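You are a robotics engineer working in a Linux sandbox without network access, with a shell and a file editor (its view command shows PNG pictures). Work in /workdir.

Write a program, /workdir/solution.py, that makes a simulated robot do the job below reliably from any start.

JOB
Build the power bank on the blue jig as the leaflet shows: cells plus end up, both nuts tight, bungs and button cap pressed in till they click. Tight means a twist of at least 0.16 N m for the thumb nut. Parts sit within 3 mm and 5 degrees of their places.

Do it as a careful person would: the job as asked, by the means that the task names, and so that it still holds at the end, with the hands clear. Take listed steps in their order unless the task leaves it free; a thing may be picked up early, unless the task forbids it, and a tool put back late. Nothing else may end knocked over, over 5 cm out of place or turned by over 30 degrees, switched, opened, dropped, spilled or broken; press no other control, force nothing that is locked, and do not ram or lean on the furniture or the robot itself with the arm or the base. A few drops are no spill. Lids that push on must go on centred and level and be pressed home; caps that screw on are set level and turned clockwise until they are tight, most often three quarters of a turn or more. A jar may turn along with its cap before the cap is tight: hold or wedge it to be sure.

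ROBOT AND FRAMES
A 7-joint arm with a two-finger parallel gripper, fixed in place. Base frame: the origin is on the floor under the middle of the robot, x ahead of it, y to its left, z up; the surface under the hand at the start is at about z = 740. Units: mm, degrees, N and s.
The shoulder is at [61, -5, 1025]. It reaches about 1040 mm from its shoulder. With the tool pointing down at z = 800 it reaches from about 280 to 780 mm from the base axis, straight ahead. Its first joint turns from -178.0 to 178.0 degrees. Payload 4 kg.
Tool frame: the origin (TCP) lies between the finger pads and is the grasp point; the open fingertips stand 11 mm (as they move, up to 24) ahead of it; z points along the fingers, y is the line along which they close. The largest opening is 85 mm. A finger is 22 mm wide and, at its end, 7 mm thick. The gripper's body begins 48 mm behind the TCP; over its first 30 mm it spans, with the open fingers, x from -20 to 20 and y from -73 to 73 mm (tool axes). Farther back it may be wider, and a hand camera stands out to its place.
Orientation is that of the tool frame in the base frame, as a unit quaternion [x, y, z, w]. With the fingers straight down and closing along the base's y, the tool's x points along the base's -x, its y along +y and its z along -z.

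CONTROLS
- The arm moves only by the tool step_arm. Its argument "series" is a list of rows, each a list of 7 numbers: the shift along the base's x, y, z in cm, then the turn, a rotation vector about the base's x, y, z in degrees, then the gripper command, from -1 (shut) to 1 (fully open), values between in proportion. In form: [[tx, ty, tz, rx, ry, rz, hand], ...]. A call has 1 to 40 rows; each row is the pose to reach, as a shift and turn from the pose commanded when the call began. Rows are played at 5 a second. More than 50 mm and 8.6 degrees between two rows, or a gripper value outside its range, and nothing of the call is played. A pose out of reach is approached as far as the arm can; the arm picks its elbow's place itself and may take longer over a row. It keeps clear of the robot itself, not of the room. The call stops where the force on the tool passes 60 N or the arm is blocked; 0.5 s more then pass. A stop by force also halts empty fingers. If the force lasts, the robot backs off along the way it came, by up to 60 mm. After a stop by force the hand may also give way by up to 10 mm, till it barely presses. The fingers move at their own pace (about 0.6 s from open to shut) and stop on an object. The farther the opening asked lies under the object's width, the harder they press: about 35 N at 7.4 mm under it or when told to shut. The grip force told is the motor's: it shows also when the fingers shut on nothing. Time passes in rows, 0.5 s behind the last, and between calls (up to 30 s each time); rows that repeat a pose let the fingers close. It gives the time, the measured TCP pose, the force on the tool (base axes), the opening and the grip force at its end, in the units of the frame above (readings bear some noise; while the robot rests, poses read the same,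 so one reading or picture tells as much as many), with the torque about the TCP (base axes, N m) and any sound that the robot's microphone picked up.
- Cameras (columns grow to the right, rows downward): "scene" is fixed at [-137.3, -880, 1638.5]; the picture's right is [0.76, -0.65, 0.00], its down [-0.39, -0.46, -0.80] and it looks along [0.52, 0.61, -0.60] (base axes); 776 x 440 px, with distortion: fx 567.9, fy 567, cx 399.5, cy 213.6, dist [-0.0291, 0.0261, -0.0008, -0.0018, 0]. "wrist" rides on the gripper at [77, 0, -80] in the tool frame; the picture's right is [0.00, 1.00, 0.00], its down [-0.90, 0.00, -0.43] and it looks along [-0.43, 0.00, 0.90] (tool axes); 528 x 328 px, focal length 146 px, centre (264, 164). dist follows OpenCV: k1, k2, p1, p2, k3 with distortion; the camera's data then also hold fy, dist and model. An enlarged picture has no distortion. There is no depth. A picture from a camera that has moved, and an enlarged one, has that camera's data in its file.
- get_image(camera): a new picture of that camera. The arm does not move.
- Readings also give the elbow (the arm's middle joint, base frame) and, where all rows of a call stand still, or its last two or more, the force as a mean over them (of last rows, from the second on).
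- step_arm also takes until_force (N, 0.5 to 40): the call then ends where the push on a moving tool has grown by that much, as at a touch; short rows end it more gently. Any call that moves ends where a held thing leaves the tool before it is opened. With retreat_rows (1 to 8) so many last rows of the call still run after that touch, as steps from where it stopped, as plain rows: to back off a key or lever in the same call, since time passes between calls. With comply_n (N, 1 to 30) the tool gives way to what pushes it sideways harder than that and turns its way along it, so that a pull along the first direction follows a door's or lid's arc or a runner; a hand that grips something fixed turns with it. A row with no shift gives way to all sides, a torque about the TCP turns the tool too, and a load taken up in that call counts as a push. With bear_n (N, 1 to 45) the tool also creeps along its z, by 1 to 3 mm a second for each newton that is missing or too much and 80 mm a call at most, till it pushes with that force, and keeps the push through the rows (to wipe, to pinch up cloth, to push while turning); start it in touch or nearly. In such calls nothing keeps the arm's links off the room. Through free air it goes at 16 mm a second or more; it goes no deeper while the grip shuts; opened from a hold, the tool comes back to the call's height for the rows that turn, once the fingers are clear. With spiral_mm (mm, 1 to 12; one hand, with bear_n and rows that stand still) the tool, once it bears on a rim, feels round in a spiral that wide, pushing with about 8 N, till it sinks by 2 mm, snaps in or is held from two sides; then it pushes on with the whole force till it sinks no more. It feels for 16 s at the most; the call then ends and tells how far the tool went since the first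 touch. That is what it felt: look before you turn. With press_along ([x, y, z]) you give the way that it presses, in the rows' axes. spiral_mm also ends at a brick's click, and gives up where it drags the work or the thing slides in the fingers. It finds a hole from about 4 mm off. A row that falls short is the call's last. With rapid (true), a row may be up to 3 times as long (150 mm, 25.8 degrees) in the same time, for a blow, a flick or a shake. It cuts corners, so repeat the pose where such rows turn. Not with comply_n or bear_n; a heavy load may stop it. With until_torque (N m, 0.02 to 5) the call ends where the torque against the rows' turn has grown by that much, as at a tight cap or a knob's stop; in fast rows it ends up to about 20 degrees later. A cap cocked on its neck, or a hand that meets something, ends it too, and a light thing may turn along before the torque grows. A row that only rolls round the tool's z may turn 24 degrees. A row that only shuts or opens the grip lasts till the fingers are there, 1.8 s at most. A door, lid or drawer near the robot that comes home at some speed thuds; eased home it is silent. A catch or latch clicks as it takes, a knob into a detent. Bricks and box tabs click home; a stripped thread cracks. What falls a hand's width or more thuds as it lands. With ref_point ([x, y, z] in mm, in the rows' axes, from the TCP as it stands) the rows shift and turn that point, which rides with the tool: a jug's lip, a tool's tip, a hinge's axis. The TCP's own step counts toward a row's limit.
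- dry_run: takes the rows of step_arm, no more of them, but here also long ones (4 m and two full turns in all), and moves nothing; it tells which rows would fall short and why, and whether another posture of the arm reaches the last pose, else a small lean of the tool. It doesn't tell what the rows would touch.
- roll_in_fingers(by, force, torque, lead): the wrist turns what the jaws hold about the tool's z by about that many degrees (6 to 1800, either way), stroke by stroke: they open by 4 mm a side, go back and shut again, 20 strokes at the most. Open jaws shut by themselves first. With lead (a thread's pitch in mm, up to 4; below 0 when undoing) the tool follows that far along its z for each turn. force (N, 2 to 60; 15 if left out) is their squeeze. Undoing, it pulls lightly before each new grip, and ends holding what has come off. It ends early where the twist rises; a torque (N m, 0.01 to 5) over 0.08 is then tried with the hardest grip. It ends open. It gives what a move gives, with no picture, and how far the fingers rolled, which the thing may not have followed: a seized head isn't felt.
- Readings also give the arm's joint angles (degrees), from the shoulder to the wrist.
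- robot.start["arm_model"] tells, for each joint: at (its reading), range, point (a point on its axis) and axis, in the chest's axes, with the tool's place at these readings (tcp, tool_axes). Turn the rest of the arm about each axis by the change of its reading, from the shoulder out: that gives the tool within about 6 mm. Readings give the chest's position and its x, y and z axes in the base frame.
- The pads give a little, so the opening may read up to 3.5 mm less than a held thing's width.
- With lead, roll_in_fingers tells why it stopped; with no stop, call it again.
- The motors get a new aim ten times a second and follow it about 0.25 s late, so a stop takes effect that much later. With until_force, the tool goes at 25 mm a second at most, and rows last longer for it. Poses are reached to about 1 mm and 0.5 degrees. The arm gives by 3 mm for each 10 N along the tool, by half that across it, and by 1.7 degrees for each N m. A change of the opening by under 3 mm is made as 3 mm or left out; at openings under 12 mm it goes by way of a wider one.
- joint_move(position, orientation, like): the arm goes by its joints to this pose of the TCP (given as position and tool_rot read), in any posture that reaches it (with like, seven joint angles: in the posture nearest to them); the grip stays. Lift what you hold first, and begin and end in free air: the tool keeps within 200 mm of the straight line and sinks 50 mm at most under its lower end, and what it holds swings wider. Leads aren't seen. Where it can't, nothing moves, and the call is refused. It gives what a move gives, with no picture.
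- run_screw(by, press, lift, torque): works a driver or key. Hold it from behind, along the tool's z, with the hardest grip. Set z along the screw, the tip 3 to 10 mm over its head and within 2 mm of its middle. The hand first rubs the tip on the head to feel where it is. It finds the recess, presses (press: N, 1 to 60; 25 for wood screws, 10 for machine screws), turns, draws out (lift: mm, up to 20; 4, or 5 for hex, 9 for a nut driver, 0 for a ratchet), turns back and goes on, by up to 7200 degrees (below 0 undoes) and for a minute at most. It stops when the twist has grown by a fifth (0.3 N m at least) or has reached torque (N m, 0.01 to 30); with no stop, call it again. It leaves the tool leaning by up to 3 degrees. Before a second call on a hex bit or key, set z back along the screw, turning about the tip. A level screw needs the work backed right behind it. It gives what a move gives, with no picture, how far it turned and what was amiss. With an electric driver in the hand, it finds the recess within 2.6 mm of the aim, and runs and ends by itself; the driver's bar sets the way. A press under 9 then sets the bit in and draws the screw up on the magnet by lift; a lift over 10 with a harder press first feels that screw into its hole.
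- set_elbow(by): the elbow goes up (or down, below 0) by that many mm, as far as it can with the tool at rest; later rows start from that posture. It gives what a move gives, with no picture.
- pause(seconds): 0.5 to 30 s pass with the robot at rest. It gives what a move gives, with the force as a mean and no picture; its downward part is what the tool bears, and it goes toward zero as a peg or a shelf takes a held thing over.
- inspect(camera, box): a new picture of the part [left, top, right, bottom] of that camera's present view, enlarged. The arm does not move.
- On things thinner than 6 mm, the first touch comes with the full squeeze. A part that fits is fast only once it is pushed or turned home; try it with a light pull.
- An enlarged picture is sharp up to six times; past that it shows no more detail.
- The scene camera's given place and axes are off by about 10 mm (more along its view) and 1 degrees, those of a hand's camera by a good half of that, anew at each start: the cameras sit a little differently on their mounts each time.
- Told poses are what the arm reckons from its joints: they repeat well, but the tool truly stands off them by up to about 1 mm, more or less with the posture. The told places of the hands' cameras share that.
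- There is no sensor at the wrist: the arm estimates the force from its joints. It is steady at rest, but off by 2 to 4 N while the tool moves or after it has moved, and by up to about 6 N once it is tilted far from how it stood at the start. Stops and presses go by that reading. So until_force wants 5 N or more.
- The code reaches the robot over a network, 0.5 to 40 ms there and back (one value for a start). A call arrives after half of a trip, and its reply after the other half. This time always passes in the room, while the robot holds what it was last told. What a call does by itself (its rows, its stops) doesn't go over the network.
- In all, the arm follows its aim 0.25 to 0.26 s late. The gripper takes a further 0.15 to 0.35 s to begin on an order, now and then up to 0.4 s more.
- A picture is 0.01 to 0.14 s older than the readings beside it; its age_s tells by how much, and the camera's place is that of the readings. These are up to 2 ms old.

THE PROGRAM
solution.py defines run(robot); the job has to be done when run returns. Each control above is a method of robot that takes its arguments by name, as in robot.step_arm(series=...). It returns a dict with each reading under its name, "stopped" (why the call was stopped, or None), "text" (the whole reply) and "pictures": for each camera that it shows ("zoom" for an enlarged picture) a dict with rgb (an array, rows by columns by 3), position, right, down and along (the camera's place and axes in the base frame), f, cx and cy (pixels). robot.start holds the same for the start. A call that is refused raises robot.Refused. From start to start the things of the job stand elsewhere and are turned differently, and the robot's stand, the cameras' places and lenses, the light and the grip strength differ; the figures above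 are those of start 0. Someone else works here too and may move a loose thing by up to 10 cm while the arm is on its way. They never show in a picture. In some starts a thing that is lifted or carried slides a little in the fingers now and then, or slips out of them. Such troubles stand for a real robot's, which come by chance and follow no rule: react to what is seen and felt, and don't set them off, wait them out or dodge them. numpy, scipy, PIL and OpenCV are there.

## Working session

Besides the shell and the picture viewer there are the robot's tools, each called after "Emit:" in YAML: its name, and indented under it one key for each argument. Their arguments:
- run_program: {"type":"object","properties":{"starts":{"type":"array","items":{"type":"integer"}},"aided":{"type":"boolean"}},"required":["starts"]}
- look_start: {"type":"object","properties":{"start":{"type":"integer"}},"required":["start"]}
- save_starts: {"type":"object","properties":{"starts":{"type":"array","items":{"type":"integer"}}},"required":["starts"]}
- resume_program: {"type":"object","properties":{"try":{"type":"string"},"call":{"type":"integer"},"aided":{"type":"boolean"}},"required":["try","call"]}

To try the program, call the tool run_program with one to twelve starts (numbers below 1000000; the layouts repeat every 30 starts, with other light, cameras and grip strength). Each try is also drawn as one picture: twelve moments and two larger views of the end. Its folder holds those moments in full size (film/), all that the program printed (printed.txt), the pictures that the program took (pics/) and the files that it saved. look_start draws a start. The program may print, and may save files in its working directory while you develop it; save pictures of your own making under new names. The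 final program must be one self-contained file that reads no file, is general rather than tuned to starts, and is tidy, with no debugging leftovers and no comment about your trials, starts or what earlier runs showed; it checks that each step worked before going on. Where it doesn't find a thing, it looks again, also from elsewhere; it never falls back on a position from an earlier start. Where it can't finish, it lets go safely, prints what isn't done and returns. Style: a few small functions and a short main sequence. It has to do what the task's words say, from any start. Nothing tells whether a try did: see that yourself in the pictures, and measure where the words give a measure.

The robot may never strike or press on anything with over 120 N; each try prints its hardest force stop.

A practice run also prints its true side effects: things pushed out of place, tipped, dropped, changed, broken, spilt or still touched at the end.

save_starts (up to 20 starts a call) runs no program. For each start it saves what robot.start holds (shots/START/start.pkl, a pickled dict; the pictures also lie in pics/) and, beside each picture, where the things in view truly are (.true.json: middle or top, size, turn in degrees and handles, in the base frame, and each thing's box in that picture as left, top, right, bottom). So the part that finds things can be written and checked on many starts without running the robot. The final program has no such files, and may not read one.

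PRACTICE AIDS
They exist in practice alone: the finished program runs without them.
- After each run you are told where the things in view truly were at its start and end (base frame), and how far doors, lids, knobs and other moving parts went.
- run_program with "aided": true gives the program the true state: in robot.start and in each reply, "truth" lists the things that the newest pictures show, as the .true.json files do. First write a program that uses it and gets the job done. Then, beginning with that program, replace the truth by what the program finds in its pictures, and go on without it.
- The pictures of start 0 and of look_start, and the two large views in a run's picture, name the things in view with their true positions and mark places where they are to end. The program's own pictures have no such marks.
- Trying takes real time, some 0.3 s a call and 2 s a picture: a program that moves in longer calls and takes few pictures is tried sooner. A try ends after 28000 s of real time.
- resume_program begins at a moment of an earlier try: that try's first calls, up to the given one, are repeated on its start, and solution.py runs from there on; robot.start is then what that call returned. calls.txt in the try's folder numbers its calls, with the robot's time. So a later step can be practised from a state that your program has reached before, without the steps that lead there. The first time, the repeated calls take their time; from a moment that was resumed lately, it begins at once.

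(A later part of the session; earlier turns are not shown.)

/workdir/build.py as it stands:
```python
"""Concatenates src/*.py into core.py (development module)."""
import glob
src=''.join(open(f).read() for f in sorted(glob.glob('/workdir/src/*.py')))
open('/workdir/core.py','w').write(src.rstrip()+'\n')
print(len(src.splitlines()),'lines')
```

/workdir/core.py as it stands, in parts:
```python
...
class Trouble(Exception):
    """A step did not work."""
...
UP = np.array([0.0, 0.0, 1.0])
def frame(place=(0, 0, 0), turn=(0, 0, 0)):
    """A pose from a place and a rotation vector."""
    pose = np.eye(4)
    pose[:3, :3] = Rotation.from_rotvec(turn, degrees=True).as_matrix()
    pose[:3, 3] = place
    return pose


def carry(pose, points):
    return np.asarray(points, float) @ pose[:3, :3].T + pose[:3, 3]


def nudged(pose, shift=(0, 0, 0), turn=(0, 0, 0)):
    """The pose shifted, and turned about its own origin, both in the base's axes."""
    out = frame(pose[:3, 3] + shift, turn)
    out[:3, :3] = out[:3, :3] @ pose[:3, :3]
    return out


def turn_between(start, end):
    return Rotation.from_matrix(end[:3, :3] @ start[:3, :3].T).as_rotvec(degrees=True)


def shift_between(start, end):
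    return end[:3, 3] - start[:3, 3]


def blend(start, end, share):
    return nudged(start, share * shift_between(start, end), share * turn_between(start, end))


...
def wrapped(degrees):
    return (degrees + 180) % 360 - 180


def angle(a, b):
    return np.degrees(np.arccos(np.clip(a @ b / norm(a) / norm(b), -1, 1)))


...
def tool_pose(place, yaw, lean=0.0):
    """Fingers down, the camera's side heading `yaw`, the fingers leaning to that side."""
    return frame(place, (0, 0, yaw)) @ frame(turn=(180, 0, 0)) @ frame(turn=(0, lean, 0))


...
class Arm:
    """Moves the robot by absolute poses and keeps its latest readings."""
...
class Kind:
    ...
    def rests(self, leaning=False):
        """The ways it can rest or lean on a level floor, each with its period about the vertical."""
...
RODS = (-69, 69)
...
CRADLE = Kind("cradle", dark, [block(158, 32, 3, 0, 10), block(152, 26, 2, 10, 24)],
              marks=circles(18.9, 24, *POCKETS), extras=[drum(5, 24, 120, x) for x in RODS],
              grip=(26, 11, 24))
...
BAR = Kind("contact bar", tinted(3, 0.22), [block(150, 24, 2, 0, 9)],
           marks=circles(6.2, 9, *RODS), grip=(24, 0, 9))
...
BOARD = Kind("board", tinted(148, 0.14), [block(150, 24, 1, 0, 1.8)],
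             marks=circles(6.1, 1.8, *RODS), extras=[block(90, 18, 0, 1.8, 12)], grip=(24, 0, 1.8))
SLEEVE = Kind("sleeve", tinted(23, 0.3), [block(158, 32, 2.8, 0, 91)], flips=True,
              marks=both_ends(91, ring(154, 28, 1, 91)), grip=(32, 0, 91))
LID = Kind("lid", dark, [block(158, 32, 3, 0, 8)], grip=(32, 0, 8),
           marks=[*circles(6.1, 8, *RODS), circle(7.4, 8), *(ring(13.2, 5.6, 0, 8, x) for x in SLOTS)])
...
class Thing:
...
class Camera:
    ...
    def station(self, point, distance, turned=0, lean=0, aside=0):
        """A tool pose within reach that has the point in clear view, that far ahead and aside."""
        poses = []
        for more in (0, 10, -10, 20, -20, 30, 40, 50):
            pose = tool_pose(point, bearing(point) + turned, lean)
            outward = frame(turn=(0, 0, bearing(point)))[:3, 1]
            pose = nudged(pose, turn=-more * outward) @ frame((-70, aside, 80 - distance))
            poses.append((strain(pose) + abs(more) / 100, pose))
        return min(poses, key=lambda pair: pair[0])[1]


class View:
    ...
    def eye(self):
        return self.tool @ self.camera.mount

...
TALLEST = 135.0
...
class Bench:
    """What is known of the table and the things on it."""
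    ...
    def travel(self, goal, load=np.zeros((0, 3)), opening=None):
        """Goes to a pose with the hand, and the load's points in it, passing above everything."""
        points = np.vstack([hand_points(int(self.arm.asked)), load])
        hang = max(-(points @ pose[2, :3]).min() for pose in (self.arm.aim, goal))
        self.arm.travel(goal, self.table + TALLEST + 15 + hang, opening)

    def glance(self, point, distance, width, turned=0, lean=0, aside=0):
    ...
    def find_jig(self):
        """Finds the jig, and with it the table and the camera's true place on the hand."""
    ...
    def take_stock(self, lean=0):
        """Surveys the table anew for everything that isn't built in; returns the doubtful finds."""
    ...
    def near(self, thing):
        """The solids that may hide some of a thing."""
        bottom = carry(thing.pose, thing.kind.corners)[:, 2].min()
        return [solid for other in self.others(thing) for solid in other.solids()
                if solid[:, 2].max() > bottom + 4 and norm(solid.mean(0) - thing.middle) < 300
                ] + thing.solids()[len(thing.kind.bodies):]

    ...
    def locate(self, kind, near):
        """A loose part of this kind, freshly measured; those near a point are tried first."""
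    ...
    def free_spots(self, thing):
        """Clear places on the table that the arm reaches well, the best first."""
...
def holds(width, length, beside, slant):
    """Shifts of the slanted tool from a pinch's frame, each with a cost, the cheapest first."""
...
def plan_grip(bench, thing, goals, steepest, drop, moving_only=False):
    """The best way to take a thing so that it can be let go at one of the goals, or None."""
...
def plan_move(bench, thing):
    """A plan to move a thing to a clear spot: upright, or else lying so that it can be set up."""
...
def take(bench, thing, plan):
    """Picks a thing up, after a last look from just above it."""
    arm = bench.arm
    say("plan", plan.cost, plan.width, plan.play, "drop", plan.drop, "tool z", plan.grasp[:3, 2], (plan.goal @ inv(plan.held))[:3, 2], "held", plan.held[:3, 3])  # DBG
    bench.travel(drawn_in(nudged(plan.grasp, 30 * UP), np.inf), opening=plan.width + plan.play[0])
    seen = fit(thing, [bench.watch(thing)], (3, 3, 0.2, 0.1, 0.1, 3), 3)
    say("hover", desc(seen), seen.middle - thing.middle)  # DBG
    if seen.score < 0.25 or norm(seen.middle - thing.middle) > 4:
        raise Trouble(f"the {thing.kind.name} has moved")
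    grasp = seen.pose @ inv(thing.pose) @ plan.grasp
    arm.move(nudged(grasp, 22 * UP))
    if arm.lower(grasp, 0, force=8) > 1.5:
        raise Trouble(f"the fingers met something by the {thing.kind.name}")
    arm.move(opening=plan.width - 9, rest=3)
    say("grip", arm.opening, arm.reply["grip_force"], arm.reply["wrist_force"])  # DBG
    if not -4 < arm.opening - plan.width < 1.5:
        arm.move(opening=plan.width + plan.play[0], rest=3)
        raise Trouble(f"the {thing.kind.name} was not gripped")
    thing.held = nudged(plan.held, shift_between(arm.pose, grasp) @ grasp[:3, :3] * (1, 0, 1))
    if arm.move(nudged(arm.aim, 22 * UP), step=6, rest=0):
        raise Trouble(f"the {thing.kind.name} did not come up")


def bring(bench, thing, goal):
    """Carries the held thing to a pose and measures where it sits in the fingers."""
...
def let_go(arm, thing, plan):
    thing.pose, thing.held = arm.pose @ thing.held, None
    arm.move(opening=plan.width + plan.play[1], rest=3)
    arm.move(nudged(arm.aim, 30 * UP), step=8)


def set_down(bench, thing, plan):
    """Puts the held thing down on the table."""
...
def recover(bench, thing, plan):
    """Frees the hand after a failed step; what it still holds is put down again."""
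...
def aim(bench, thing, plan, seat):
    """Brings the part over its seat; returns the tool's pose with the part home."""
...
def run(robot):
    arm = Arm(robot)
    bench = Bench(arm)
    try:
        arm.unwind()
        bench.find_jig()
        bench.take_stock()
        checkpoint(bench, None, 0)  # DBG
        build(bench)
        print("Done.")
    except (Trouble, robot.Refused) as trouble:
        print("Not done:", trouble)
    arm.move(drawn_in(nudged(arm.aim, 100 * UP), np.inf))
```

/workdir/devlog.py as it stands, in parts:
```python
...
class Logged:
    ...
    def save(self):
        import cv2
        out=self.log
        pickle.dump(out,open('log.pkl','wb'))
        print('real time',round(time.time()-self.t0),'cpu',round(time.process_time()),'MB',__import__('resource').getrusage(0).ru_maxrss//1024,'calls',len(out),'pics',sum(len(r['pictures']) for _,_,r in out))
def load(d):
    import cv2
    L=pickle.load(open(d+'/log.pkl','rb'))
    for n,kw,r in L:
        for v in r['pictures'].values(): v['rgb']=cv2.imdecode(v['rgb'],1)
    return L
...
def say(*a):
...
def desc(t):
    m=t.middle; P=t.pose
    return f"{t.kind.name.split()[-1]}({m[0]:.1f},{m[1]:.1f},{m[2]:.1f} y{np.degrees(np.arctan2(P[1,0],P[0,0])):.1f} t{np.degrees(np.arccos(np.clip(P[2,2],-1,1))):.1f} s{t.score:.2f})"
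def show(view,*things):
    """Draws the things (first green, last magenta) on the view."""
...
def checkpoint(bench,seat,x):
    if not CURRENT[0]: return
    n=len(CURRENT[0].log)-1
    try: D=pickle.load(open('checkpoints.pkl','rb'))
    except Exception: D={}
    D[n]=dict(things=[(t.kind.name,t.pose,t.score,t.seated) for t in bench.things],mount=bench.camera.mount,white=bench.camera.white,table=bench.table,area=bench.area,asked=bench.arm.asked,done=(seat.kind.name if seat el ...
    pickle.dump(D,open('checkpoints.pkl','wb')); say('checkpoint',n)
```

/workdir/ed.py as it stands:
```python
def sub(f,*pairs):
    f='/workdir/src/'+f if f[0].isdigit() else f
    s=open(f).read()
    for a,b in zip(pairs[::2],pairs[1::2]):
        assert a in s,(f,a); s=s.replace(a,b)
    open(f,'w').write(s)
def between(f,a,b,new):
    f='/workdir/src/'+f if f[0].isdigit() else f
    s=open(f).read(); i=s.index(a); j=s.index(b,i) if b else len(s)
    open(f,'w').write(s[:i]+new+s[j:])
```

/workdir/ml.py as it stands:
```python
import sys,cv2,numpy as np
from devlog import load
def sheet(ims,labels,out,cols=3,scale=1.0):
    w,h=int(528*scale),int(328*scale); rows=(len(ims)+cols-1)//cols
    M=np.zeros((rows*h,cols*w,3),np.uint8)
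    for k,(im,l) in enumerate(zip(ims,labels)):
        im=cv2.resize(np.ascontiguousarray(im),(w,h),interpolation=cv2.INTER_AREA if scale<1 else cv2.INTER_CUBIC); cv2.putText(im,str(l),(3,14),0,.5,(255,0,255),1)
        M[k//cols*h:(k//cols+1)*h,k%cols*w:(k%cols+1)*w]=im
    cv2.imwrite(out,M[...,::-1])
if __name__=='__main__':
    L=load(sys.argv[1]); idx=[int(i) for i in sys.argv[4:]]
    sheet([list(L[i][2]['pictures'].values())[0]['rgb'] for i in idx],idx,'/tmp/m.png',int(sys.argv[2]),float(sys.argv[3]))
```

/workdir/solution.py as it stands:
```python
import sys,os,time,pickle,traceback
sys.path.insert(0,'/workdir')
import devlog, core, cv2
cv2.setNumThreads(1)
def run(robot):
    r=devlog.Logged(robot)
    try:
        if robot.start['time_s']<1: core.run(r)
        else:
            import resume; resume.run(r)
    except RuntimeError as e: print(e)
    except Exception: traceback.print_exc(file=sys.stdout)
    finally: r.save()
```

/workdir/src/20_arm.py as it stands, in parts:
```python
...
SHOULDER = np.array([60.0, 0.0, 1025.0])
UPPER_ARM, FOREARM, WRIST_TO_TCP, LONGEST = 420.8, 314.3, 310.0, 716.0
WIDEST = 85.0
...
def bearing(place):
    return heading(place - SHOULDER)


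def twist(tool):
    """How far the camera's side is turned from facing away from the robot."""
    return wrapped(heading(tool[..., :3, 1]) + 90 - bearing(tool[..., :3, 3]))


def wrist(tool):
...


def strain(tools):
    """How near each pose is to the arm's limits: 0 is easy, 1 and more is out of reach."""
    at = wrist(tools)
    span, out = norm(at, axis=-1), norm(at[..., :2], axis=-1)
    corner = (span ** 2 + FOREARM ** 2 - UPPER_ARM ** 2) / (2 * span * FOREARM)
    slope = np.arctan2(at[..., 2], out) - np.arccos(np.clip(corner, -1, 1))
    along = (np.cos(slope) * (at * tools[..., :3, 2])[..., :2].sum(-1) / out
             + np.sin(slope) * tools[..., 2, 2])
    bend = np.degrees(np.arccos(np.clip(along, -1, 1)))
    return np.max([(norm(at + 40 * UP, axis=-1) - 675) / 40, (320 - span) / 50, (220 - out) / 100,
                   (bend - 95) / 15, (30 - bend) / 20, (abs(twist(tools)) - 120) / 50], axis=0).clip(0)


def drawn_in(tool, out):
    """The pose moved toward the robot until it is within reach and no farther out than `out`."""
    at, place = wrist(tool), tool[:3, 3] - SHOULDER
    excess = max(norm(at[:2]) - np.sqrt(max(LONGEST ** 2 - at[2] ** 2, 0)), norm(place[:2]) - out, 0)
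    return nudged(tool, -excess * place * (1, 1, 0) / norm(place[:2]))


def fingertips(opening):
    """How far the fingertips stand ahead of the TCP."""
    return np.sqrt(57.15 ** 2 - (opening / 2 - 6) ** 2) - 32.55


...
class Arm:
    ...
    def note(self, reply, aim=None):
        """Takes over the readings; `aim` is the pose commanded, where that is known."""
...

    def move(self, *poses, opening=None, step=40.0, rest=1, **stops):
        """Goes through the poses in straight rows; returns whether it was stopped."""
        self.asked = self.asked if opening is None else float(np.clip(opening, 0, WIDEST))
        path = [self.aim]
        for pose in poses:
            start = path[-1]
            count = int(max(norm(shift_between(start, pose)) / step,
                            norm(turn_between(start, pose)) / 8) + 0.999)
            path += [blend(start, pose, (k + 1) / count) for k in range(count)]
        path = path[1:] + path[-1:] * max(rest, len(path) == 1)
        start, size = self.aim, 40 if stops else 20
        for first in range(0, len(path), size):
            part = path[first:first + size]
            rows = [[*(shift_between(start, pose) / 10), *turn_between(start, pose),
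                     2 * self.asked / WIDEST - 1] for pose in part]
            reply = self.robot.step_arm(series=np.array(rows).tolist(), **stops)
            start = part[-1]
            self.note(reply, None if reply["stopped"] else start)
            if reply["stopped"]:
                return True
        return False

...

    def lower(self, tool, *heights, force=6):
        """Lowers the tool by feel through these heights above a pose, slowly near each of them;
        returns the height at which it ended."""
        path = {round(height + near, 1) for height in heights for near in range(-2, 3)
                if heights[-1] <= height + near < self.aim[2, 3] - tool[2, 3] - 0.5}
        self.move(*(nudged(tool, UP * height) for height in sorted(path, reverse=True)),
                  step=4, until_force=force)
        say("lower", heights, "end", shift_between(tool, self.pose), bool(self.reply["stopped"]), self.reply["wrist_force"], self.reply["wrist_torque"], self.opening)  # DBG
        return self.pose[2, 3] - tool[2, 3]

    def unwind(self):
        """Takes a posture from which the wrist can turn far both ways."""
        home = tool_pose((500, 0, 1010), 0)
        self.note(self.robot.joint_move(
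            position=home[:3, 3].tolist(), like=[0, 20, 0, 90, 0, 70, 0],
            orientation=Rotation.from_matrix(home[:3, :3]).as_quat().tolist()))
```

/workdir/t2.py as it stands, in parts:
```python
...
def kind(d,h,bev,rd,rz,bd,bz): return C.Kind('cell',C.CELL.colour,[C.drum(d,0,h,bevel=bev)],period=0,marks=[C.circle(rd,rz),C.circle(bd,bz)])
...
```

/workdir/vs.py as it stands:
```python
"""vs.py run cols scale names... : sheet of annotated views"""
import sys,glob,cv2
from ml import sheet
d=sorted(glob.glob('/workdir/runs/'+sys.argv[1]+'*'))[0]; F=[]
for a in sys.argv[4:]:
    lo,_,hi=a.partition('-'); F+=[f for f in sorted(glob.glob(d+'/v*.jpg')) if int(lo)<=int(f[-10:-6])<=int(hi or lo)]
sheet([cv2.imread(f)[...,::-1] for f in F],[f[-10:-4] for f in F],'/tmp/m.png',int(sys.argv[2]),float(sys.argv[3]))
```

```bash
cd /workdir && rm -f /tmp/m.png && cat runs/022_start2/trace.txt | cut -c1-200 | sed -n 1,40p; python vs.py 022_start2 3 0.9 86-91; cp /tmp/m.png /tmp/m1.png; tail -12 runs/022_start11/trace.txt | cut -c1-200; ls runs/022_start11/film | tail -3; ls runs/022_start11 | grep -v '^v0'
```

```text
[18] lower [4, 0, -4, -8] end [0.06, -0.06, -0.28] True [0.6, -1.1, 5.0] [0.37, 0.17, -0.16] 0.0
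[20] jig jig(545.4,104.2,745.7 y89.9 t0.0 s0.68) 0.62 [-0.29, 0.12, -0.04] [4.8, -2.99, -3.25] [0.41, 0.13, -0.04]
[50] stock jig(545.4,104.2,745.7 y89.9 t0.0 s0.68) leaflet(804.1,-130.9,766.6 y88.2 t1.1 s0.44) tray(590.2,-184.1,745.5 y-90.2 t0.3 s0.50) rack(536.1,353.3,750.6 y89.9 t0.3 s0.58) sleeve(698.6,390.1,7
[50] checkpoint 50
[50] ===== cradle 0
[56] measure cradle(566.2,561.2,751.9 y156.3 t0.4 s0.67) cradle(566.2,561.2,751.9 y156.3 t0.9 s0.67)
[56] plan 0.77 5 [11, 11] drop 0 tool z [0.28, 0.2, -0.94] [0.34, 0.06, -0.94] held [-6.91, 59.76, 123.36]
[58] hover cradle(566.2,561.4,751.9 y156.3 t0.4 s0.68) [0.07, 0.21, -0.02]
[60] lower [0] end [0.07, 0.17, 0.06] False [0.6, 0.5, 2.5] [-0.05, 0.16, -0.11] 15.5
[61] grip 4.8 26.5 [0.8, 0.6, 2.6]
[66] held 0.18 shift [0.03, 0.05, -0.05] turn [-0.0, 0.0, 0.0] 4.8
[66] held 0.37 shift [-3.43, -0.06, 5.17] turn [0.0, -1.02, -0.0] 4.8
[68] lower [1, -3] end [0.21, -0.52, -2.86] False [0.8, -0.3, 0.8] [0.11, 0.08, -0.07] 4.8
[77] measure cradle(350.3,-343.1,752.2 y131.4 t0.1 s0.64) cradle(350.3,-343.1,752.2 y131.4 t0.3 s0.63)
[77] plan 1.67 26 [11, 11] drop 0 tool z [-0.12, 0.13, -0.98] [-0.0, -0.17, -0.98] held [4.17, -0.0, 36.81]
[79] hover cradle(350.5,-343.3,752.2 y131.7 t0.1 s0.61) [0.22, -0.19, -0.02]
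[81] lower [0] end [-0.19, 0.2, -0.34] False [-0.9, -0.7, 2.9] [0.28, -0.18, -0.05] 36.6
[82] grip 25.9 25.2 [-0.6, -1.7, 2.6]
[84] TROUBLE the arm was stopped on its way (stopped in row 5: the held thing left the tool; the commanded pose is now the measured one)
[91] measure cradle(327.8,-355.2,749.7 y132.3 t0.2 s0.17) cradle(327.8,-355.5,750.1 y132.7 t22.2 s0.23)
[97] around cradle(437.2,-483.3,751.7 y41.5 t0.0 s0.29)
[104] measure cradle(453.9,-498.0,751.6 y64.8 t0.0 s0.09) cradle(455.0,-498.6,750.4 y64.5 t4.4 s0.09)
[104] around cradle(171.8,-273.9,751.7 y81.7 t0.0 s0.18)
[116] measure cradle(154.6,-287.9,752.6 y89.4 t0.0 s0.14) cradle(154.2,-287.4,752.5 y88.9 t9.0 s0.15)
[116] around cradle(329.8,-353.3,751.6 y139.2 t0.0 s0.17)
[122] measure cradle(327.6,-356.1,751.0 y134.9 t0.1 s0.17) cradle(327.7,-354.9,750.2 y134.1 t14.6 s0.21)
[152] stock jig(545.4,104.2,745.7 y89.9 t0.0 s0.68) leaflet(806.2,-130.5,766.8 y88.3 t1.2 s0.44) tray(590.7,-184.5,743.6 y-90.2 t0.3 s0.45) rack(535.9,353.9,751.3 y89.5 t0.3 s0.40) sleeve(699.1,389.6,
[159] measure cradle(655.2,-116.5,750.7 y89.8 t0.3 s0.26) cradle(655.7,-114.6,748.6 y90.0 t1.9 s0.26)
[166] measure cradle(652.0,-180.3,767.5 y89.9 t0.0 s0.14) cradle(651.1,-177.9,768.9 y90.2 t4.2 s0.15)
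[173] measure cradle(328.3,-355.6,749.2 y134.0 t0.1 s0.18) cradle(328.7,-355.8,749.7 y134.2 t14.2 s0.22)
[180] measure cradle(583.1,-36.9,759.4 y89.9 t0.1 s0.18) cradle(583.2,-37.1,759.1 y90.0 t0.8 s0.18)
[211] stock jig(545.4,104.2,745.7 y89.9 t0.0 s0.68) leaflet(805.6,-131.8,767.3 y87.9 t1.1 s0.52) tray(590.3,-184.4,744.3 y-90.2 t0.4 s0.51) rack(536.2,353.6,750.9 y89.9 t0.5 s0.57) sleeve(698.3,390.2,
[218] measure cradle(653.5,-111.6,758.5 y90.0 t0.5 s0.21) cradle(653.2,-108.1,753.7 y90.6 t10.8 s0.19)
[225] measure cradle(312.9,-358.7,752.4 y132.6 t0.3 s0.14) cradle(314.1,-361.2,752.5 y132.6 t3.4 s0.15)
[231] measure cradle(613.0,-20.5,751.8 y-0.0 t0.1 s0.13) cradle(614.3,-20.4,751.1 y-0.1 t4.2 s0.14)
[238] measure cradle(368.9,-398.9,749.0 y131.9 t0.2 s0.13) cradle(369.7,-398.7,749.4 y133.3 t14.7 s0.16)
[268] stock jig(545.4,104.2,745.7 y89.9 t0.0 s0.68) leaflet(804.6,-126.7,766.5 y88.3 t0.8 s0.44) tray(590.4,-184.3,745.3 y-90.3 t0.3 s0.49) rack(536.1,353.5,750.8 y90.0 t0.3 s0.61) sleeve(698.7,390.4,
[275] measure cradle(655.8,-102.2,748.8 y90.0 t0.1 s0.23) cradle(655.6,-102.0,748.9 y89.8 t1.9 s0.23)
[282] measure cradle(654.7,-185.6,751.9 y89.8 t0.1 s0.16) cradle(654.8,-185.5,751.1 y89.5 t1.8 s0.16)
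[289] measure cradle(319.9,-364.5,751.6 y134.1 t0.1 s0.16) cradle(319.9,-364.3,751.7 y134.2 t1.7 s0.17)
[465] measure sleeve(195.6,365.2,785.8 y27.0 t0.2 s0.14) sleeve(195.3,365.0,786.2 y26.9 t0.7 s0.15)
[471] measure sleeve(294.2,365.7,784.5 y27.4 t0.2 s0.12) sleeve(292.7,365.3,784.1 y27.3 t0.6 s0.12)
[502] stock jig(546.1,204.9,745.5 y90.0 t0.0 s0.69) cradle(546.4,204.5,763.7 y90.0 t0.0 s0.79) cell(546.4,152.0,788.9 y90.0 t0.0 s0.65) cell(546.4,173.0,788.9 y90.0 t0.0 s0.70) cell(546.4,194.0,788.9 
[509] measure sleeve(301.7,447.6,786.3 y117.3 t0.1 s0.15) sleeve(302.2,448.3,786.9 y117.6 t1.2 s0.16)
[515] measure sleeve(300.0,334.9,784.7 y51.9 t0.0 s0.14) sleeve(300.0,334.8,784.7 y51.7 t0.2 s0.14)
[521] measure sleeve(189.0,482.1,785.3 y0.1 t0.1 s0.16) sleeve(189.1,481.6,785.5 y0.0 t0.8 s0.16)
[527] measure sleeve(309.4,506.3,785.2 y78.4 t0.1 s0.10) sleeve(308.9,507.0,786.6 y78.7 t1.1 s0.10)
[558] stock jig(546.1,204.9,745.5 y90.0 t0.0 s0.69) cradle(546.4,204.5,763.7 y90.0 t0.0 s0.79) cell(546.4,152.0,788.9 y90.0 t0.0 s0.65) cell(546.4,173.0,788.9 y90.0 t0.0 s0.70) cell(546.4,194.0,788.9 
[565] measure sleeve(160.8,361.5,785.4 y90.1 t0.1 s0.14) sleeve(160.9,362.2,786.1 y90.0 t0.3 s0.14)
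[572] measure sleeve(171.6,517.4,785.9 y0.0 t0.0 s0.16) sleeve(171.9,518.4,785.9 y-0.0 t1.4 s0.16)
[578] measure sleeve(300.7,448.6,784.7 y117.2 t0.3 s0.16) sleeve(300.8,448.6,784.7 y117.1 t0.4 s0.16)
[584] measure sleeve(285.6,357.8,785.3 y29.9 t0.1 s0.15) sleeve(285.8,357.0,785.7 y30.2 t2.9 s0.16)
09_822s.png
10_914s.png
11_1038s.png
calls.txt
checkpoints.pkl
film
film.png
log.pkl
pics
printed.txt
solution.py
trace.txt
```

View /tmp/m1.png

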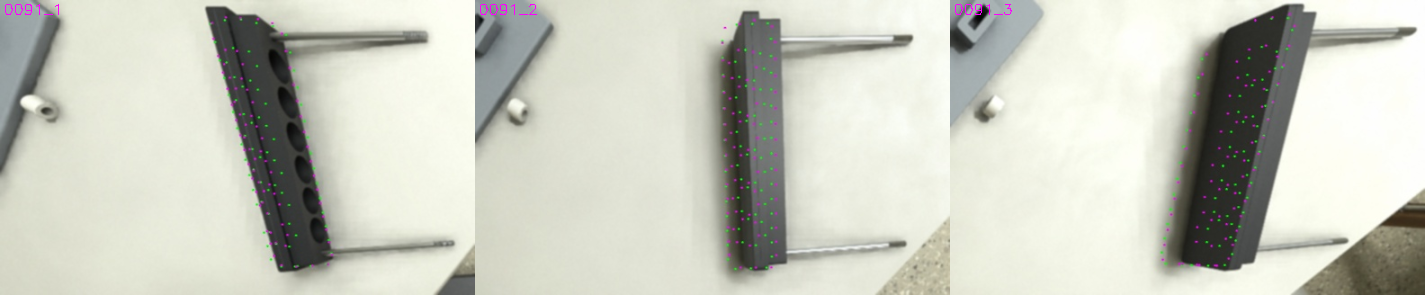

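```bash
cd /workdir && cat ed.py && cat > /tmp/e1.py <<'E'
import sys; sys.path.insert(0,'/workdir')
from ed import sub, between
between('20_arm','def strain(tools):','def drawn_in(','''def posture(tools):
    """The joint angles for each pose, with the elbow straight up and the forearm least rolled."""
    at = wrist(tools)
    reach = ((at ** 2).sum(-1) - UPPER_ARM ** 2 - FOREARM ** 2) / (2 * UPPER_ARM * FOREARM)
    base, elbow = np.arctan2(at[..., 1], at[..., 0]), np.arccos(reach.clip(-1, 1))
    shoulder = (np.arctan2(norm(at[..., :2], axis=-1), at[..., 2])
                - np.arctan2(FOREARM * np.sin(elbow), UPPER_ARM + FOREARM * np.cos(elbow)))
    forearm = Rotation.from_euler("ZY", np.stack([base, shoulder + elbow], -1)).as_matrix()
    hand = (tools[..., :3, :3].swapaxes(-1, -2) @ forearm).T
    side = np.copysign(1, hand[0, 2])
    return np.degrees([base, shoulder, 0 * base, elbow, -np.arctan2(side * hand[1, 2], side * hand[0, 2]),
                       side * np.arccos(hand[2, 2].clip(-1, 1)),
                       np.arctan2(side * hand[2, 1], side * hand[2, 0])])


def tool_at(joints):
    """The tool's pose at these joint angles."""
    pose = frame(SHOULDER, UP * joints[0])
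    for bend, length, roll in zip(joints[1::2], (UPPER_ARM, FOREARM, WRIST_TO_TCP), joints[2::2]):
        pose = pose @ frame(turn=(0, bend, 0)) @ frame(UP * length, -UP * roll)
    return pose @ frame(turn=UP * 180)


def strain(tools):
    """How near each pose is to the arm's limits: 0 is easy, 1 and more is out of reach."""
    at, (*_, elbow, _, bend, spin) = wrist(tools), abs(posture(tools))
    return np.max([(norm(at + 40 * UP, axis=-1) - 675) / 40, (220 - norm(at[..., :2], axis=-1)) / 100,
                   (elbow - 130) / 10, (bend - 95) / 15, (30 - bend) / 20, (spin - 120) / 50],
                  axis=0).clip(0)


''')
between('20_arm','    def move(self','    def lower(self','''    def near(self, pose):
        return norm(shift_between(pose, self.pose)) < 5 and norm(turn_between(pose, self.pose)) < 3

    def move(self, *poses, opening=None, step=40.0, rest=1, **stops):
        """Goes through the poses in straight rows, until it falls short or is stopped;
        returns why it was stopped."""
        self.asked = self.asked if opening is None else float(np.clip(opening, 0, WIDEST))
        path = [self.aim]
        for pose in poses:
            start = path[-1]
            count = int(max(norm(shift_between(start, pose)) / step,
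                            norm(turn_between(start, pose)) / 8) + 0.999)
            path += [blend(start, pose, (k + 1) / count) for k in range(count)]
        path = path[1:] + path[-1:] * max(rest, len(path) == 1)
        start, size = self.aim, 40 if stops else 20
        for first in range(0, len(path), size):
            part = path[first:first + size]
            rows = [[*(shift_between(start, pose) / 10), *turn_between(start, pose),
                     2 * self.asked / WIDEST - 1] for pose in part]
            reply = self.robot.step_arm(series=np.array(rows).tolist(), **stops)
            start = part[-1]
            self.note(reply, None if reply["stopped"] else start)
            if reply["stopped"] or not self.near(start):
                return reply["stopped"]

    def go(self, *poses, **options):
        """A move through free air."""
        if self.move(*poses, **options):
            raise Trouble(self.reply["stopped"].split(";")[0])

    def travel(self, goal, points, level, opening=None):
        """Goes to a pose while these points of the hand and its load pass above `level`.
        If the arm doesn't get there, or only in a contorted way, it takes a fresh posture."""
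        rise, fall = (climb(pose, points, level, norm(shift_between(self.aim, goal)[:2]) > 150)
                      for pose in (self.aim, goal))
        self.go(*rise, *self.arc(rise[-1], fall[-1]), *fall[::-1], goal, opening=opening)
        if not self.near(goal) or abs(self.reply["joint angles"] - posture(goal)).max() > 50:
            say("astray", self.reply["joint angles"], posture(goal), shift_between(goal, self.pose))  # DBG
            rise, fall = (climb(pose, points, level + 30, True) for pose in (self.aim, goal))
            self.go(*rise)
            self.unwind(fall[-1], points, level + 30)
            self.go(*fall[::-1], goal)
            if not self.near(goal):
                raise Trouble("a place was out of reach")

    def arc(self, *ends):
        """Poses from one to another that lead round the robot's base and don't wind up the wrist."""
        polar = np.array([(bearing(pose[:3, 3]), norm((pose[:3, 3] - SHOULDER)[:2]), pose[2, 3],
                           twist(pose)) for pose in ends])
        last_joint = self.reply["joint angles"][-1]
        polar[0, 3] = last_joint + wrapped(polar[0, 3] - last_joint)
        tilts = [frame(turn=(0, 0, -around - turned)) @ pose
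                 for pose, (around, _, _, turned) in zip(ends, polar)]
        for share in np.linspace(0, 1, int(abs(polar[1] - polar[0])[[0, 3]].max() / 15) + 2):
            around, out, z, turned = polar[0] + share * (polar[1] - polar[0])
            pose = frame(turn=(0, 0, around + turned)) @ blend(*tilts, share)
            pose[:3, 3] = carry(frame(SHOULDER * (1, 1, 0), (0, 0, around)), (out, 0, z))
            yield drawn_in(pose, np.inf)

    def unwind(self, goal, points, level):
        """Goes by the joints, bit by bit, to the best posture for a pose high in the air."""
        start, end = np.array(self.reply["joint angles"]), posture(goal)
        count = int(max(abs(end - start) / (40, 30, 40, 30, 40, 30, 150))) + 1
        for joints in np.linspace(start, end, count + 1)[1:]:
            pose = climb(tool_at(joints), points, level, True)[-1]
            self.note(self.robot.joint_move(
                position=pose[:3, 3].tolist(), like=joints.tolist(),
                orientation=Rotation.from_matrix(pose[:3, :3]).as_quat().tolist()))
            if self.reply["stopped"]:
                raise Trouble(self.reply["stopped"].split(";")[0])

''')
s=open('/workdir/src/20_arm.py').read()
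s=s[:s.index('\n    def unwind(self):')]+'\n\n'
open('/workdir/src/20_arm.py','w').write(s)
sub('20_arm','def fingertips(opening):','''def climb(tool, points, level, far):
    """Poses that take these points in the tool frame up to `level`; for a far way, also
    in from the table's far side."""
    rises = np.linspace(0, max(0, level - carry(tool, points)[:, 2].min()), 4)[1:]
    poses = [drawn_in(nudged(tool, UP * rise), np.inf) for rise in rises]
    return poses + [drawn_in(poses[-1], 630)] * bool(far)


def fingertips(opening):''')
sub('50_bench','''        hang = max(-(points @ pose[2, :3]).min() for pose in (self.arm.aim, goal))
        self.arm.travel(goal, self.table + TALLEST + 15 + hang, opening)
''','''        self.arm.travel(goal, points, self.table + TALLEST + 15, opening)
''')
sub('30_view','for more in (0, 10, -10, 20, -20, 30, 40, 50):','for more in range(-60, 51, 5):')
sub('70_work','''        arm.unwind()
''','')
sub('70_work','''    if arm.move(nudged(arm.aim, 22 * UP), step=6, rest=0):
        raise Trouble(f"the {thing.kind.name} did not come up")
''','''    arm.go(nudged(arm.aim, 22 * UP), step=6, rest=0)
''')
E
python /tmp/e1.py && python build.py && cat > t_ik.py <<'E'
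import sys,glob,pickle,numpy as np
sys.path.insert(0,'/workdir')
import core as C
from scipy.spatial.transform import Rotation as R
L=pickle.load(open('runs/022_start8/log.pkl','rb')); e=[];P=[]
for n,kw,r in L:
    if 'joint angles' not in r: continue
    T=C.frame(r['position'],R.from_quat(r['tool_rot']).as_rotvec(degrees=True)); F=C.tool_at(r['joint angles']); G=C.tool_at(C.posture(T)); P.append(T)
    e.append([C.norm(C.shift_between(T,F)),C.norm(C.turn_between(T,F)),C.norm(C.shift_between(T,G)),C.norm(C.turn_between(T,G)),abs(r['joint angles']-C.posture(T)).max()])
e=np.array(e); print(e.max(0),np.percentile(e[:,-1],[50,75,90,95]))
P=np.array(P); print(abs(C.posture(P)[:,5]-C.posture(P[5])).max(), C.strain(P).shape, C.strain(P[3]))
E
python t_ik.py
```

```text
def sub(f,*pairs):
    f='/workdir/src/'+f if f[0].isdigit() else f
    s=open(f).read()
    for a,b in zip(pairs[::2],pairs[1::2]):
        assert a in s,(f,a); s=s.replace(a,b)
    open(f,'w').write(s)
def between(f,a,b,new):
    f='/workdir/src/'+f if f[0].isdigit() else f
    s=open(f).read(); i=s.index(a); j=s.index(b,i) if b else len(s)
    open(f,'w').write(s[:i]+new+s[j:])Traceback (most recent call last):
  File "/tmp/e1.py", line 3, in <module>
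    between('20_arm','def strain(tools):','def drawn_in(','''def posture(tools):
    ~~~~~~~^^^^^^^^^^^^^^^^^^^^^^^^^^^^^^^^^^^^^^^^^^^^^^^^^^^^^^^^^^^^^^^^^^^^^
        """The joint angles for each pose, with the elbow straight up and the forearm least rolled."""
        ^^^^^^^^^^^^^^^^^^^^^^^^^^^^^^^^^^^^^^^^^^^^^^^^^^^^^^^^^^^^^^^^^^^^^^^^^^^^^^^^^^^^^^^^^^^^^^
    ...<28 lines>...
    
    
    ''')
    ^^^^
  File "/workdir/ed.py", line 9, in between
    s=open(f).read(); i=s.index(a); j=s.index(b,i) if b else len(s)
      ~~~~^^^
FileNotFoundError: [Errno 2] No such file or directory: '/workdir/src/20_arm'
python3.13: can't open file '/workdir/t_ik.py': [Errno 2] No such file or directory
```

```bash
cd /workdir && sed -i "s#f='/workdir/src/'+f if f\[0\].isdigit() else f#f='/workdir/src/'+f.removesuffix('.py')+'.py' if f[0].isdigit() else f#" ed.py && python /tmp/e1.py && python build.py && cat > t_ik.py <<'E'
import sys,glob,pickle,numpy as np
sys.path.insert(0,'/workdir')
import core as C
from scipy.spatial.transform import Rotation as R
L=pickle.load(open('runs/022_start8/log.pkl','rb')); e=[];P=[]
for n,kw,r in L:
    if 'joint angles' not in r: continue
    T=C.frame(r['position'],R.from_quat(r['tool_rot']).as_rotvec(degrees=True)); F=C.tool_at(r['joint angles']); G=C.tool_at(C.posture(T)); P.append(T)
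    e.append([C.norm(C.shift_between(T,F)),C.norm(C.turn_between(T,F)),C.norm(C.shift_between(T,G)),C.norm(C.turn_between(T,G)),abs(r['joint angles']-C.posture(T)).max()])
e=np.array(e); print(e.max(0),np.percentile(e[:,-1],[50,75,90,95]))
P=np.array(P); print(abs(C.posture(P)[:,5]-C.posture(P[5])).max(), C.strain(P).shape, C.strain(P[3]))
E
python t_ik.py
```

```text
1418 lines
[2.34170388e+01 2.25810244e-01 6.23336751e-13 8.75027488e-14
 3.46207319e+02] [ 20.3         36.49817192  96.0772778  149.581929  ]
0.0 (579,) 0.0
```

```bash
cd /workdir && cat > /tmp/e2.py <<'E'
import sys; sys.path.insert(0,'/workdir')
from ed import sub, between
between('25_kinds','    def rests(self','RODS = ','''    def rests(self, leaning=False):
        """The ways it can rest or lean on a level floor, each with its period about the vertical."""
        turns = [(turn, self.period if max(turn) % 180 == 0 else 180 if self.flips else 360)
                 for turn in ((0, 0, 0), *self.tumbles)]
        if leaning:
            turns = [(carry(frame(turn=UP * way), (tilt, 0, 0)), 360) for tilt in range(
                20, 90 if self.flips else 170, 25) for way in range(0, self.period or 1, 45)]
        for turn, period in turns:
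            points = carry(frame(turn=turn), self.corners)
            middle = carry(frame(turn=turn), self.middle)
            yield frame((-middle[0], -middle[1], -points[:, 2].min()), turn), period


''')
sub('25_kinds','''    loose: bool = True
''','''    loose: bool = True
    tumbles: tuple = ()  # the turns that lay it on the other sides that it can rest on
''',
'RODS = (-69, 69)','ON_SIDE, ON_END, OVER = (90, 0, 0), (0, 90, 0), (180, 0, 0)\nRODS = (-69, 69)',
'grip=(26, 11, 24))','grip=(26, 11, 24), tumbles=[(97, 0, 0)])',
'grip=(18.3, 0, 64.5))','grip=(18.3, 0, 64.5),\n            tumbles=[ON_SIDE, OVER])',
'flips=True, grip=(11.6, 0, 46))','flips=True, grip=(11.6, 0, 46), tumbles=[ON_SIDE])',
'grip=(11.7, 0, 9))','grip=(11.7, 0, 9), tumbles=[ON_SIDE])',
'grip=(32, 0, 91))','grip=(32, 0, 91), tumbles=[ON_SIDE])',
'grip=(22.4, 0, 12))','grip=(22.4, 0, 12), tumbles=[ON_SIDE])',
'grip=(14, 6, 16.4))','grip=(14, 6, 16.4),\n           tumbles=[ON_SIDE, OVER])',
'grip=(12, 7, 16))','grip=(12, 7, 16),\n            tumbles=[ON_SIDE, ON_END, OVER])')
sub('20_arm','return self.opening > self.asked + 3','return self.opening > self.asked + min(1 + self.asked, 3)')
sub('60_plan','''        return [(frame((RODS[0], 0, 115), UP * yaw), 5, 30, -1, 0) for yaw in range(0, 180, 30)]
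''','''        return [(frame((RODS[0], 0, z), UP * yaw), 5, 30, -1, abs(yaw - 90) / 90) for z in (115, 75)
                for yaw in range(0, 180, 30)] + [(frame((0, -13, 12), ON_SIDE), 24, 26, 1, 0)]
''',
'''    for least, cost, width, starts, tool in sorted(''','''    for slant in (45, -45) * (kind is SLEEVE and moving_only):
        tool = frame((78, 0, 91), UP * 90) @ tool_pose((0, 0, 0), 0, slant)
        ways.append((5, 5, WALL, thing.pose @ twins, tool @ frame((3.5 * np.sign(slant), 0, -19 - ENTRY))))
    for least, cost, width, starts, tool in sorted(''',
'''@dataclass
class Plan:''','''WALL, ENTRY = 2.0, 20.0  # a lying sleeve is taken by its end wall, with a finger reaching into it


@dataclass
class Plan:''',
'''    if plan or kind.size[0] > 100:
''','''    if plan or not kind.tumbles:
''')
sub('70_work','''    arm.move(opening=plan.width - 9, rest=3)
''','''    entry = frame(UP * ENTRY * (plan.width == WALL))
    if plan.width == WALL and arm.move(grasp @ entry, step=3, until_force=8):
        arm.move(grasp)
        raise Trouble("the finger did not get into the sleeve")
    arm.move(opening=plan.width - 9, rest=3)
''',
'''    if not -4 < arm.opening - plan.width < 1.5:
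        arm.move(opening=plan.width + plan.play[0], rest=3)
''','''    if not arm.gripping or not -4 < arm.opening - plan.width < 1.5:
        arm.move(opening=plan.width + plan.play[0], rest=3)
        arm.move(grasp)
''',
'arm.lower(tool, plan.drop + 1, -3)','arm.lower(tool, plan.drop + 1, -6)',
'''    entry = frame(UP * ENTRY * (plan.width == WALL))
    if plan.width == WALL and arm.move(grasp @ entry, step=3, until_force=8):''','''    if plan.width == WALL and arm.move(grasp @ frame(UP * ENTRY), step=3, until_force=8):''')
E
python /tmp/e2.py && python build.py && python - <<'E'
import sys; sys.path.insert(0,'/workdir')
import core as C, numpy as np
for slant in (45,-45):
    tool = C.frame((78, 0, 91), C.UP * 90) @ C.tool_pose((0, 0, 0), 0, slant)
    t=tool @ C.frame((3.5 * np.sign(slant), 0, -19))
    tip=C.fingertips(13)
    print(slant,tip,t[:3,2].round(2),C.carry(t,[(11,0,tip),(-11,0,tip),(11,0,tip-20),(-11,0,tip-20)]).round(1))
E
```

```text
1432 lines
45 24.597812731547307 [ 0.    0.71 -0.71] [[ 7.800e+01  1.420e+01  9.730e+01]
 [ 7.800e+01 -1.300e+00  8.170e+01]
 [ 7.800e+01  1.000e-01  1.114e+02]
 [ 7.800e+01 -1.550e+01  9.590e+01]]
-45 24.597812731547307 [-0.   -0.71 -0.71] [[ 7.800e+01  1.300e+00  8.170e+01]
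 [ 7.800e+01 -1.420e+01  9.730e+01]
 [ 7.800e+01  1.550e+01  9.590e+01]
 [ 7.800e+01 -1.000e-01  1.114e+02]]
```

```bash
cd /workdir && cat > /tmp/e3.py <<'E'
import sys; sys.path.insert(0,'/workdir')
from ed import sub, between
between('25_kinds','    def rests(self','ON_SIDE, ON_END','''    def resting(self, turn):
        """Its pose when it is turned so and touches a level floor, its middle over the origin."""
        points, middle = carry(frame(turn=turn), self.corners), carry(frame(turn=turn), self.middle)
        return frame((-middle[0], -middle[1], -points[:, 2].min()), turn)

    def rests(self, leaning=False):
        """The ways it can rest or lean on a level floor, each with its period about the vertical."""
        if leaning:
            return [(self.resting(carry(frame(turn=UP * way), (tilt, 0, 0))), 360) for tilt in range(
                20, 90 if self.flips else 170, 25) for way in range(0, self.period or 1, 45)]
        return [(self.resting(turn), self.period if max(turn) % 180 == 0 else 180 if self.flips else 360)
                for turn in ((0, 0, 0), *self.tumbles)]


''')
sub('60_plan','frame((3.5 * np.sign(slant), 0, -19 - ENTRY))','frame((slant / 16, 0, -19.4 - ENTRY))')
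between('60_plan','    if kind.size[0] > 100:\n        return [(frame((x','def holds(','''    if kind.size[0] > 100:
        ways = [(frame((x, 0, high)), width, high - low, 1, x / 40) for x in (0, 19, 45, 66)[:3 + moving_only]]
    else:
        ways = [(frame(UP * high), width, high - low, 1.5 if kind.period else -1, 0)]
        ways += [(frame(UP * high, UP * 90), kind.size[0], high - low, 3, 0.5)] * bool(kind.period)
    if moving_only and kind is not SLEEVE:
        flip = frame(UP * (low + high), OVER)
        ways += [(flip @ pinch, *rest) for pinch, *rest in ways if not kind.flips]
        ways += [(frame(kind.middle + 9 * UP), width, 18, -1, 0.5)] * (high - low > 30)
        ways += [(frame(kind.middle, ON_SIDE) @ frame(2 * UP), kind.size[2], 4, 1.5, 1.5)]
    return ways


''')
between('60_plan','def plan_move(',None,'''def plan_move(bench, thing):
    """A plan to move a thing to a clear spot: upright, or else so that it can be set up from there."""
    def goals(turn, yaws):
        return [frame(spot, UP * (bearing(spot) + yaw)) @ kind.resting(turn) for spot in spots for yaw in yaws]

    kind, spots = thing.kind, list(bench.free_spots(thing))
    upright = goals((0, 0, 0), range(0, kind.period or 1, 30))
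    plan = plan_grip(bench, thing, upright, 90, 0.5, True)
    if kind in FLAT:
        return (plan or plan_grip(bench, thing, goals((0, 65, 0), range(0, 360, 30)), 90, -80, True)
                or plan_grip(bench, thing, goals((55, 0, 0), range(0, 360, 90)), 90, 3, True))
    if plan:
        return plan
    lying = goals(kind.tumbles[0], (0, 180))
    handy = [goal for goal in lying if plan_grip(bench, Thing(kind, goal), upright, 90, 0.5, True)]
    return plan_grip(bench, thing, handy or lying, 90, 5, True)


''')
sub('25_kinds','FINGERS = Kind','FLAT = (BAR, BOARD, LID)\nFINGERS = Kind')
sub('70_work','if thing.kind in (BAR, BOARD, LID):','if thing.kind in FLAT:',
'''    let_go(arm, thing, plan)


def make_way''','''    if thing.kind in FLAT and abs(plan.goal[2, 0]) > 0.5:
        lay_flat(arm, thing)
    let_go(arm, thing, plan)


def lay_flat(arm, thing):
    """Lowers the gripped end of a thing whose other end is on the table; it turns in the fingers."""
    pose, pads = arm.pose @ thing.held, carry(arm.pose, UP * (fingertips(arm.opening) - 3))
    downhill = -np.sign(pose[2, 0]) * np.eye(3)[0]
    foot = carry(pose, downhill * thing.kind.size[0] / 2)
    hinge = np.cross(foot - pads, UP) / norm((foot - pads)[:2])
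    tilt = 90 - angle(pads - foot, UP)
    path = [carry(frame(foot, hinge * turn), pads - foot) for turn in np.linspace(0, tilt - 8, 12)]
    arm.move(*(nudged(arm.aim, point - pads) for point in path), step=6, until_force=15)
    say("lay flat", tilt, arm.pose[:3, 3], arm.reply["stopped"], arm.reply["wrist_force"], arm.opening)  # DBG
    thing.held = inv(arm.pose) @ frame(foot, hinge * tilt) @ frame(-foot) @ pose


def make_way''')
E
python /tmp/e3.py && python build.py && cat > exp.py <<'E'
"""Practice experiments."""
import numpy as np, core as C
from core import *
from devlog import say, desc
def begin(robot):
    arm=Arm(robot); b=Bench(arm); b.find_jig(); b.take_stock(); checkpoint(b,None,0); return b
def ups(b,t): return [frame(s,UP*(bearing(s)+y)) for s in list(b.free_spots(t))[:2] for y in range(0,180,30)]
def topple(b,kind,roll,h):
    t=b.locate(kind,SHOULDER); plan=plan_grip(b,t,ups(b,t),40,0.5)
    if not plan:
        t,plan=make_way(b,t); take(b,t,plan); set_down(b,t,plan); return topple(b,kind,roll,h)
    take(b,t,plan); bring(b,t,nudged(plan.goal,h*UP))
    g=nudged(plan.goal@frame(turn=(roll,0,0)),h*UP); b.arm.move(g@inv(t.held)); b.arm.move(opening=85,rest=4)
    b.arm.move(b.arm.aim@frame(-40*UP)); t.pose,t.held=plan.goal,None
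def right(b,kind):
    for k in range(4):
        t=b.locate(kind,SHOULDER); say('located',desc(t))
        if t.pose[2,2]**2>0.99 and k: return
        try:
            t,plan=make_way(b,t); take(b,t,plan); set_down(b,t,plan)
        except Trouble as e: say('TROUBLE',e); recover(b,t,plan)
def flip(b,kind):
    t=b.locate(kind,SHOULDER); plan=plan_move(b,t); take(b,t,plan); set_down(b,t,plan)
    t=b.locate(kind,SHOULDER)
    goals=[frame(s,UP*(bearing(s)+y))@kind.resting((0,115,0)) for s in b.free_spots(t) for y in range(0,360,30)]
    plan=plan_grip(b,t,goals,90,-80,True); say('flip plan',plan is not None)
    take(b,t,plan); set_down(b,t,plan); say('laid',desc(t))
    for v in b.around(t.middle,200,230): show(v,t)
def run(robot):
    b=begin(robot)
    for f,*a in [(topple,CRADLE,50,70),(right,CRADLE),(topple,SLEEVE,35,25),(right,SLEEVE),(flip,BAR),(flip,LID),(flip,BOARD)]:
        say('=====',f.__name__,a[0].name)
        try: f(b,*a)
        except Trouble as e:
            say('FAILED',e)
            for t in b.things: t.held=None
E
cat > dev_solution.py <<'E'
import sys,os,time,pickle,traceback
sys.path.insert(0,'/workdir')
import devlog, core, cv2
cv2.setNumThreads(1)
MODE='core'
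def run(robot):
    r=devlog.Logged(robot)
    try:
        if robot.start['time_s']<1: __import__(MODE).run(r)
        else:
            import resume; resume.run(r)
    except RuntimeError as e: print(e)
    except Exception: traceback.print_exc(file=sys.stdout)
    finally: r.save()
E
sed "s/MODE='core'/MODE='exp'/" dev_solution.py > solution.py; cat t_plan.py
```

```text
1454 lines
from ds import *
import time
C.say=lambda *a:None
def benches(s):
    if s in S:
        b=bench_at(f'020_start{s}')[0]; b.things=[C.Thing(KINDS[n],p,sc) for n,p,sc in pickle.load(open(f'/tmp/stock{s}.pkl','rb'))]; return b
    if s in (1,2,4,5): return bench_at(f'019_start{s}')[0]
    b=C.Bench(C.Arm(types.SimpleNamespace(start=pickle.load(open(f'shots/{s}/start.pkl','rb')))))
    b.things=[C.Thing(KINDS[n],p,sc) for n,p,sc in pickle.load(open(f'/tmp/things{s}.pkl','rb'))]; b.jig=b.things[0]; b.area=b.jig.middle[:2]+C.TABLE; return b
def pd(p): return f"c{p.cost:.1f} w{p.width:.0f} {p.play} d{p.drop:.1f} z{p.grasp[:3,2].round(1)}>{(p.goal@C.inv(p.held))[:3,2].round(1)} h{p.held[:3,3].round(0)}"
def one(s):
    cv2.setNumThreads(1); b=benches(s); base=b.jig.pose@C.frame((0,0,12)); o=f'{s}:'; T=time.time(); C_=[]
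    for t in b.things:
        if t.kind in (C.CELL,C.CAP) and t.pose[2,2]<-.9: t.pose=t.pose@C.frame(t.kind.middle,(180,0,0))@C.frame(-t.kind.middle)
    for seat in C.SEATS:
        for x in seat.places:
            L=[t for t in b.loose(C.SHOULDER) if t.kind is seat.kind]
            if not L: o+=' NONE '+seat.kind.name; continue
            t=L[0]; g=base@C.frame((x,0,seat.level))
            for k in range(3):
                t0=time.time(); p=C.plan_grip(b,t,[g],seat.steepest,seat.drop)
                if p: break
                m=C.plan_move(b,t); o+='' if m and m.cost<(6.5 if t.kind is C.BUNG else 5) and k<2 else f'\n   move{k} {t.kind.name[-5:]}{t.middle[:2].round()} t{C.angle(t.pose[:3,2],C.UP):.0f} {m and pd(m)} {time.time()-t0:.0f}s'
                if not m: break
                t.pose=m.goal
            if p and (p.cost>6 or len(sys.argv)>1): o+=f'\n   {desc(t)} {pd(p)}'
            t.pose=g; t.seated=True
    return o+f' ({time.time()-T:.0f}s)'
if __name__=='__main__':
    from multiprocessing import Pool
    for o in Pool(2).imap(one,[int(a) for a in sys.argv[1:]] or [s for s in range(19) if s!=15]): print(o,flush=True)
```

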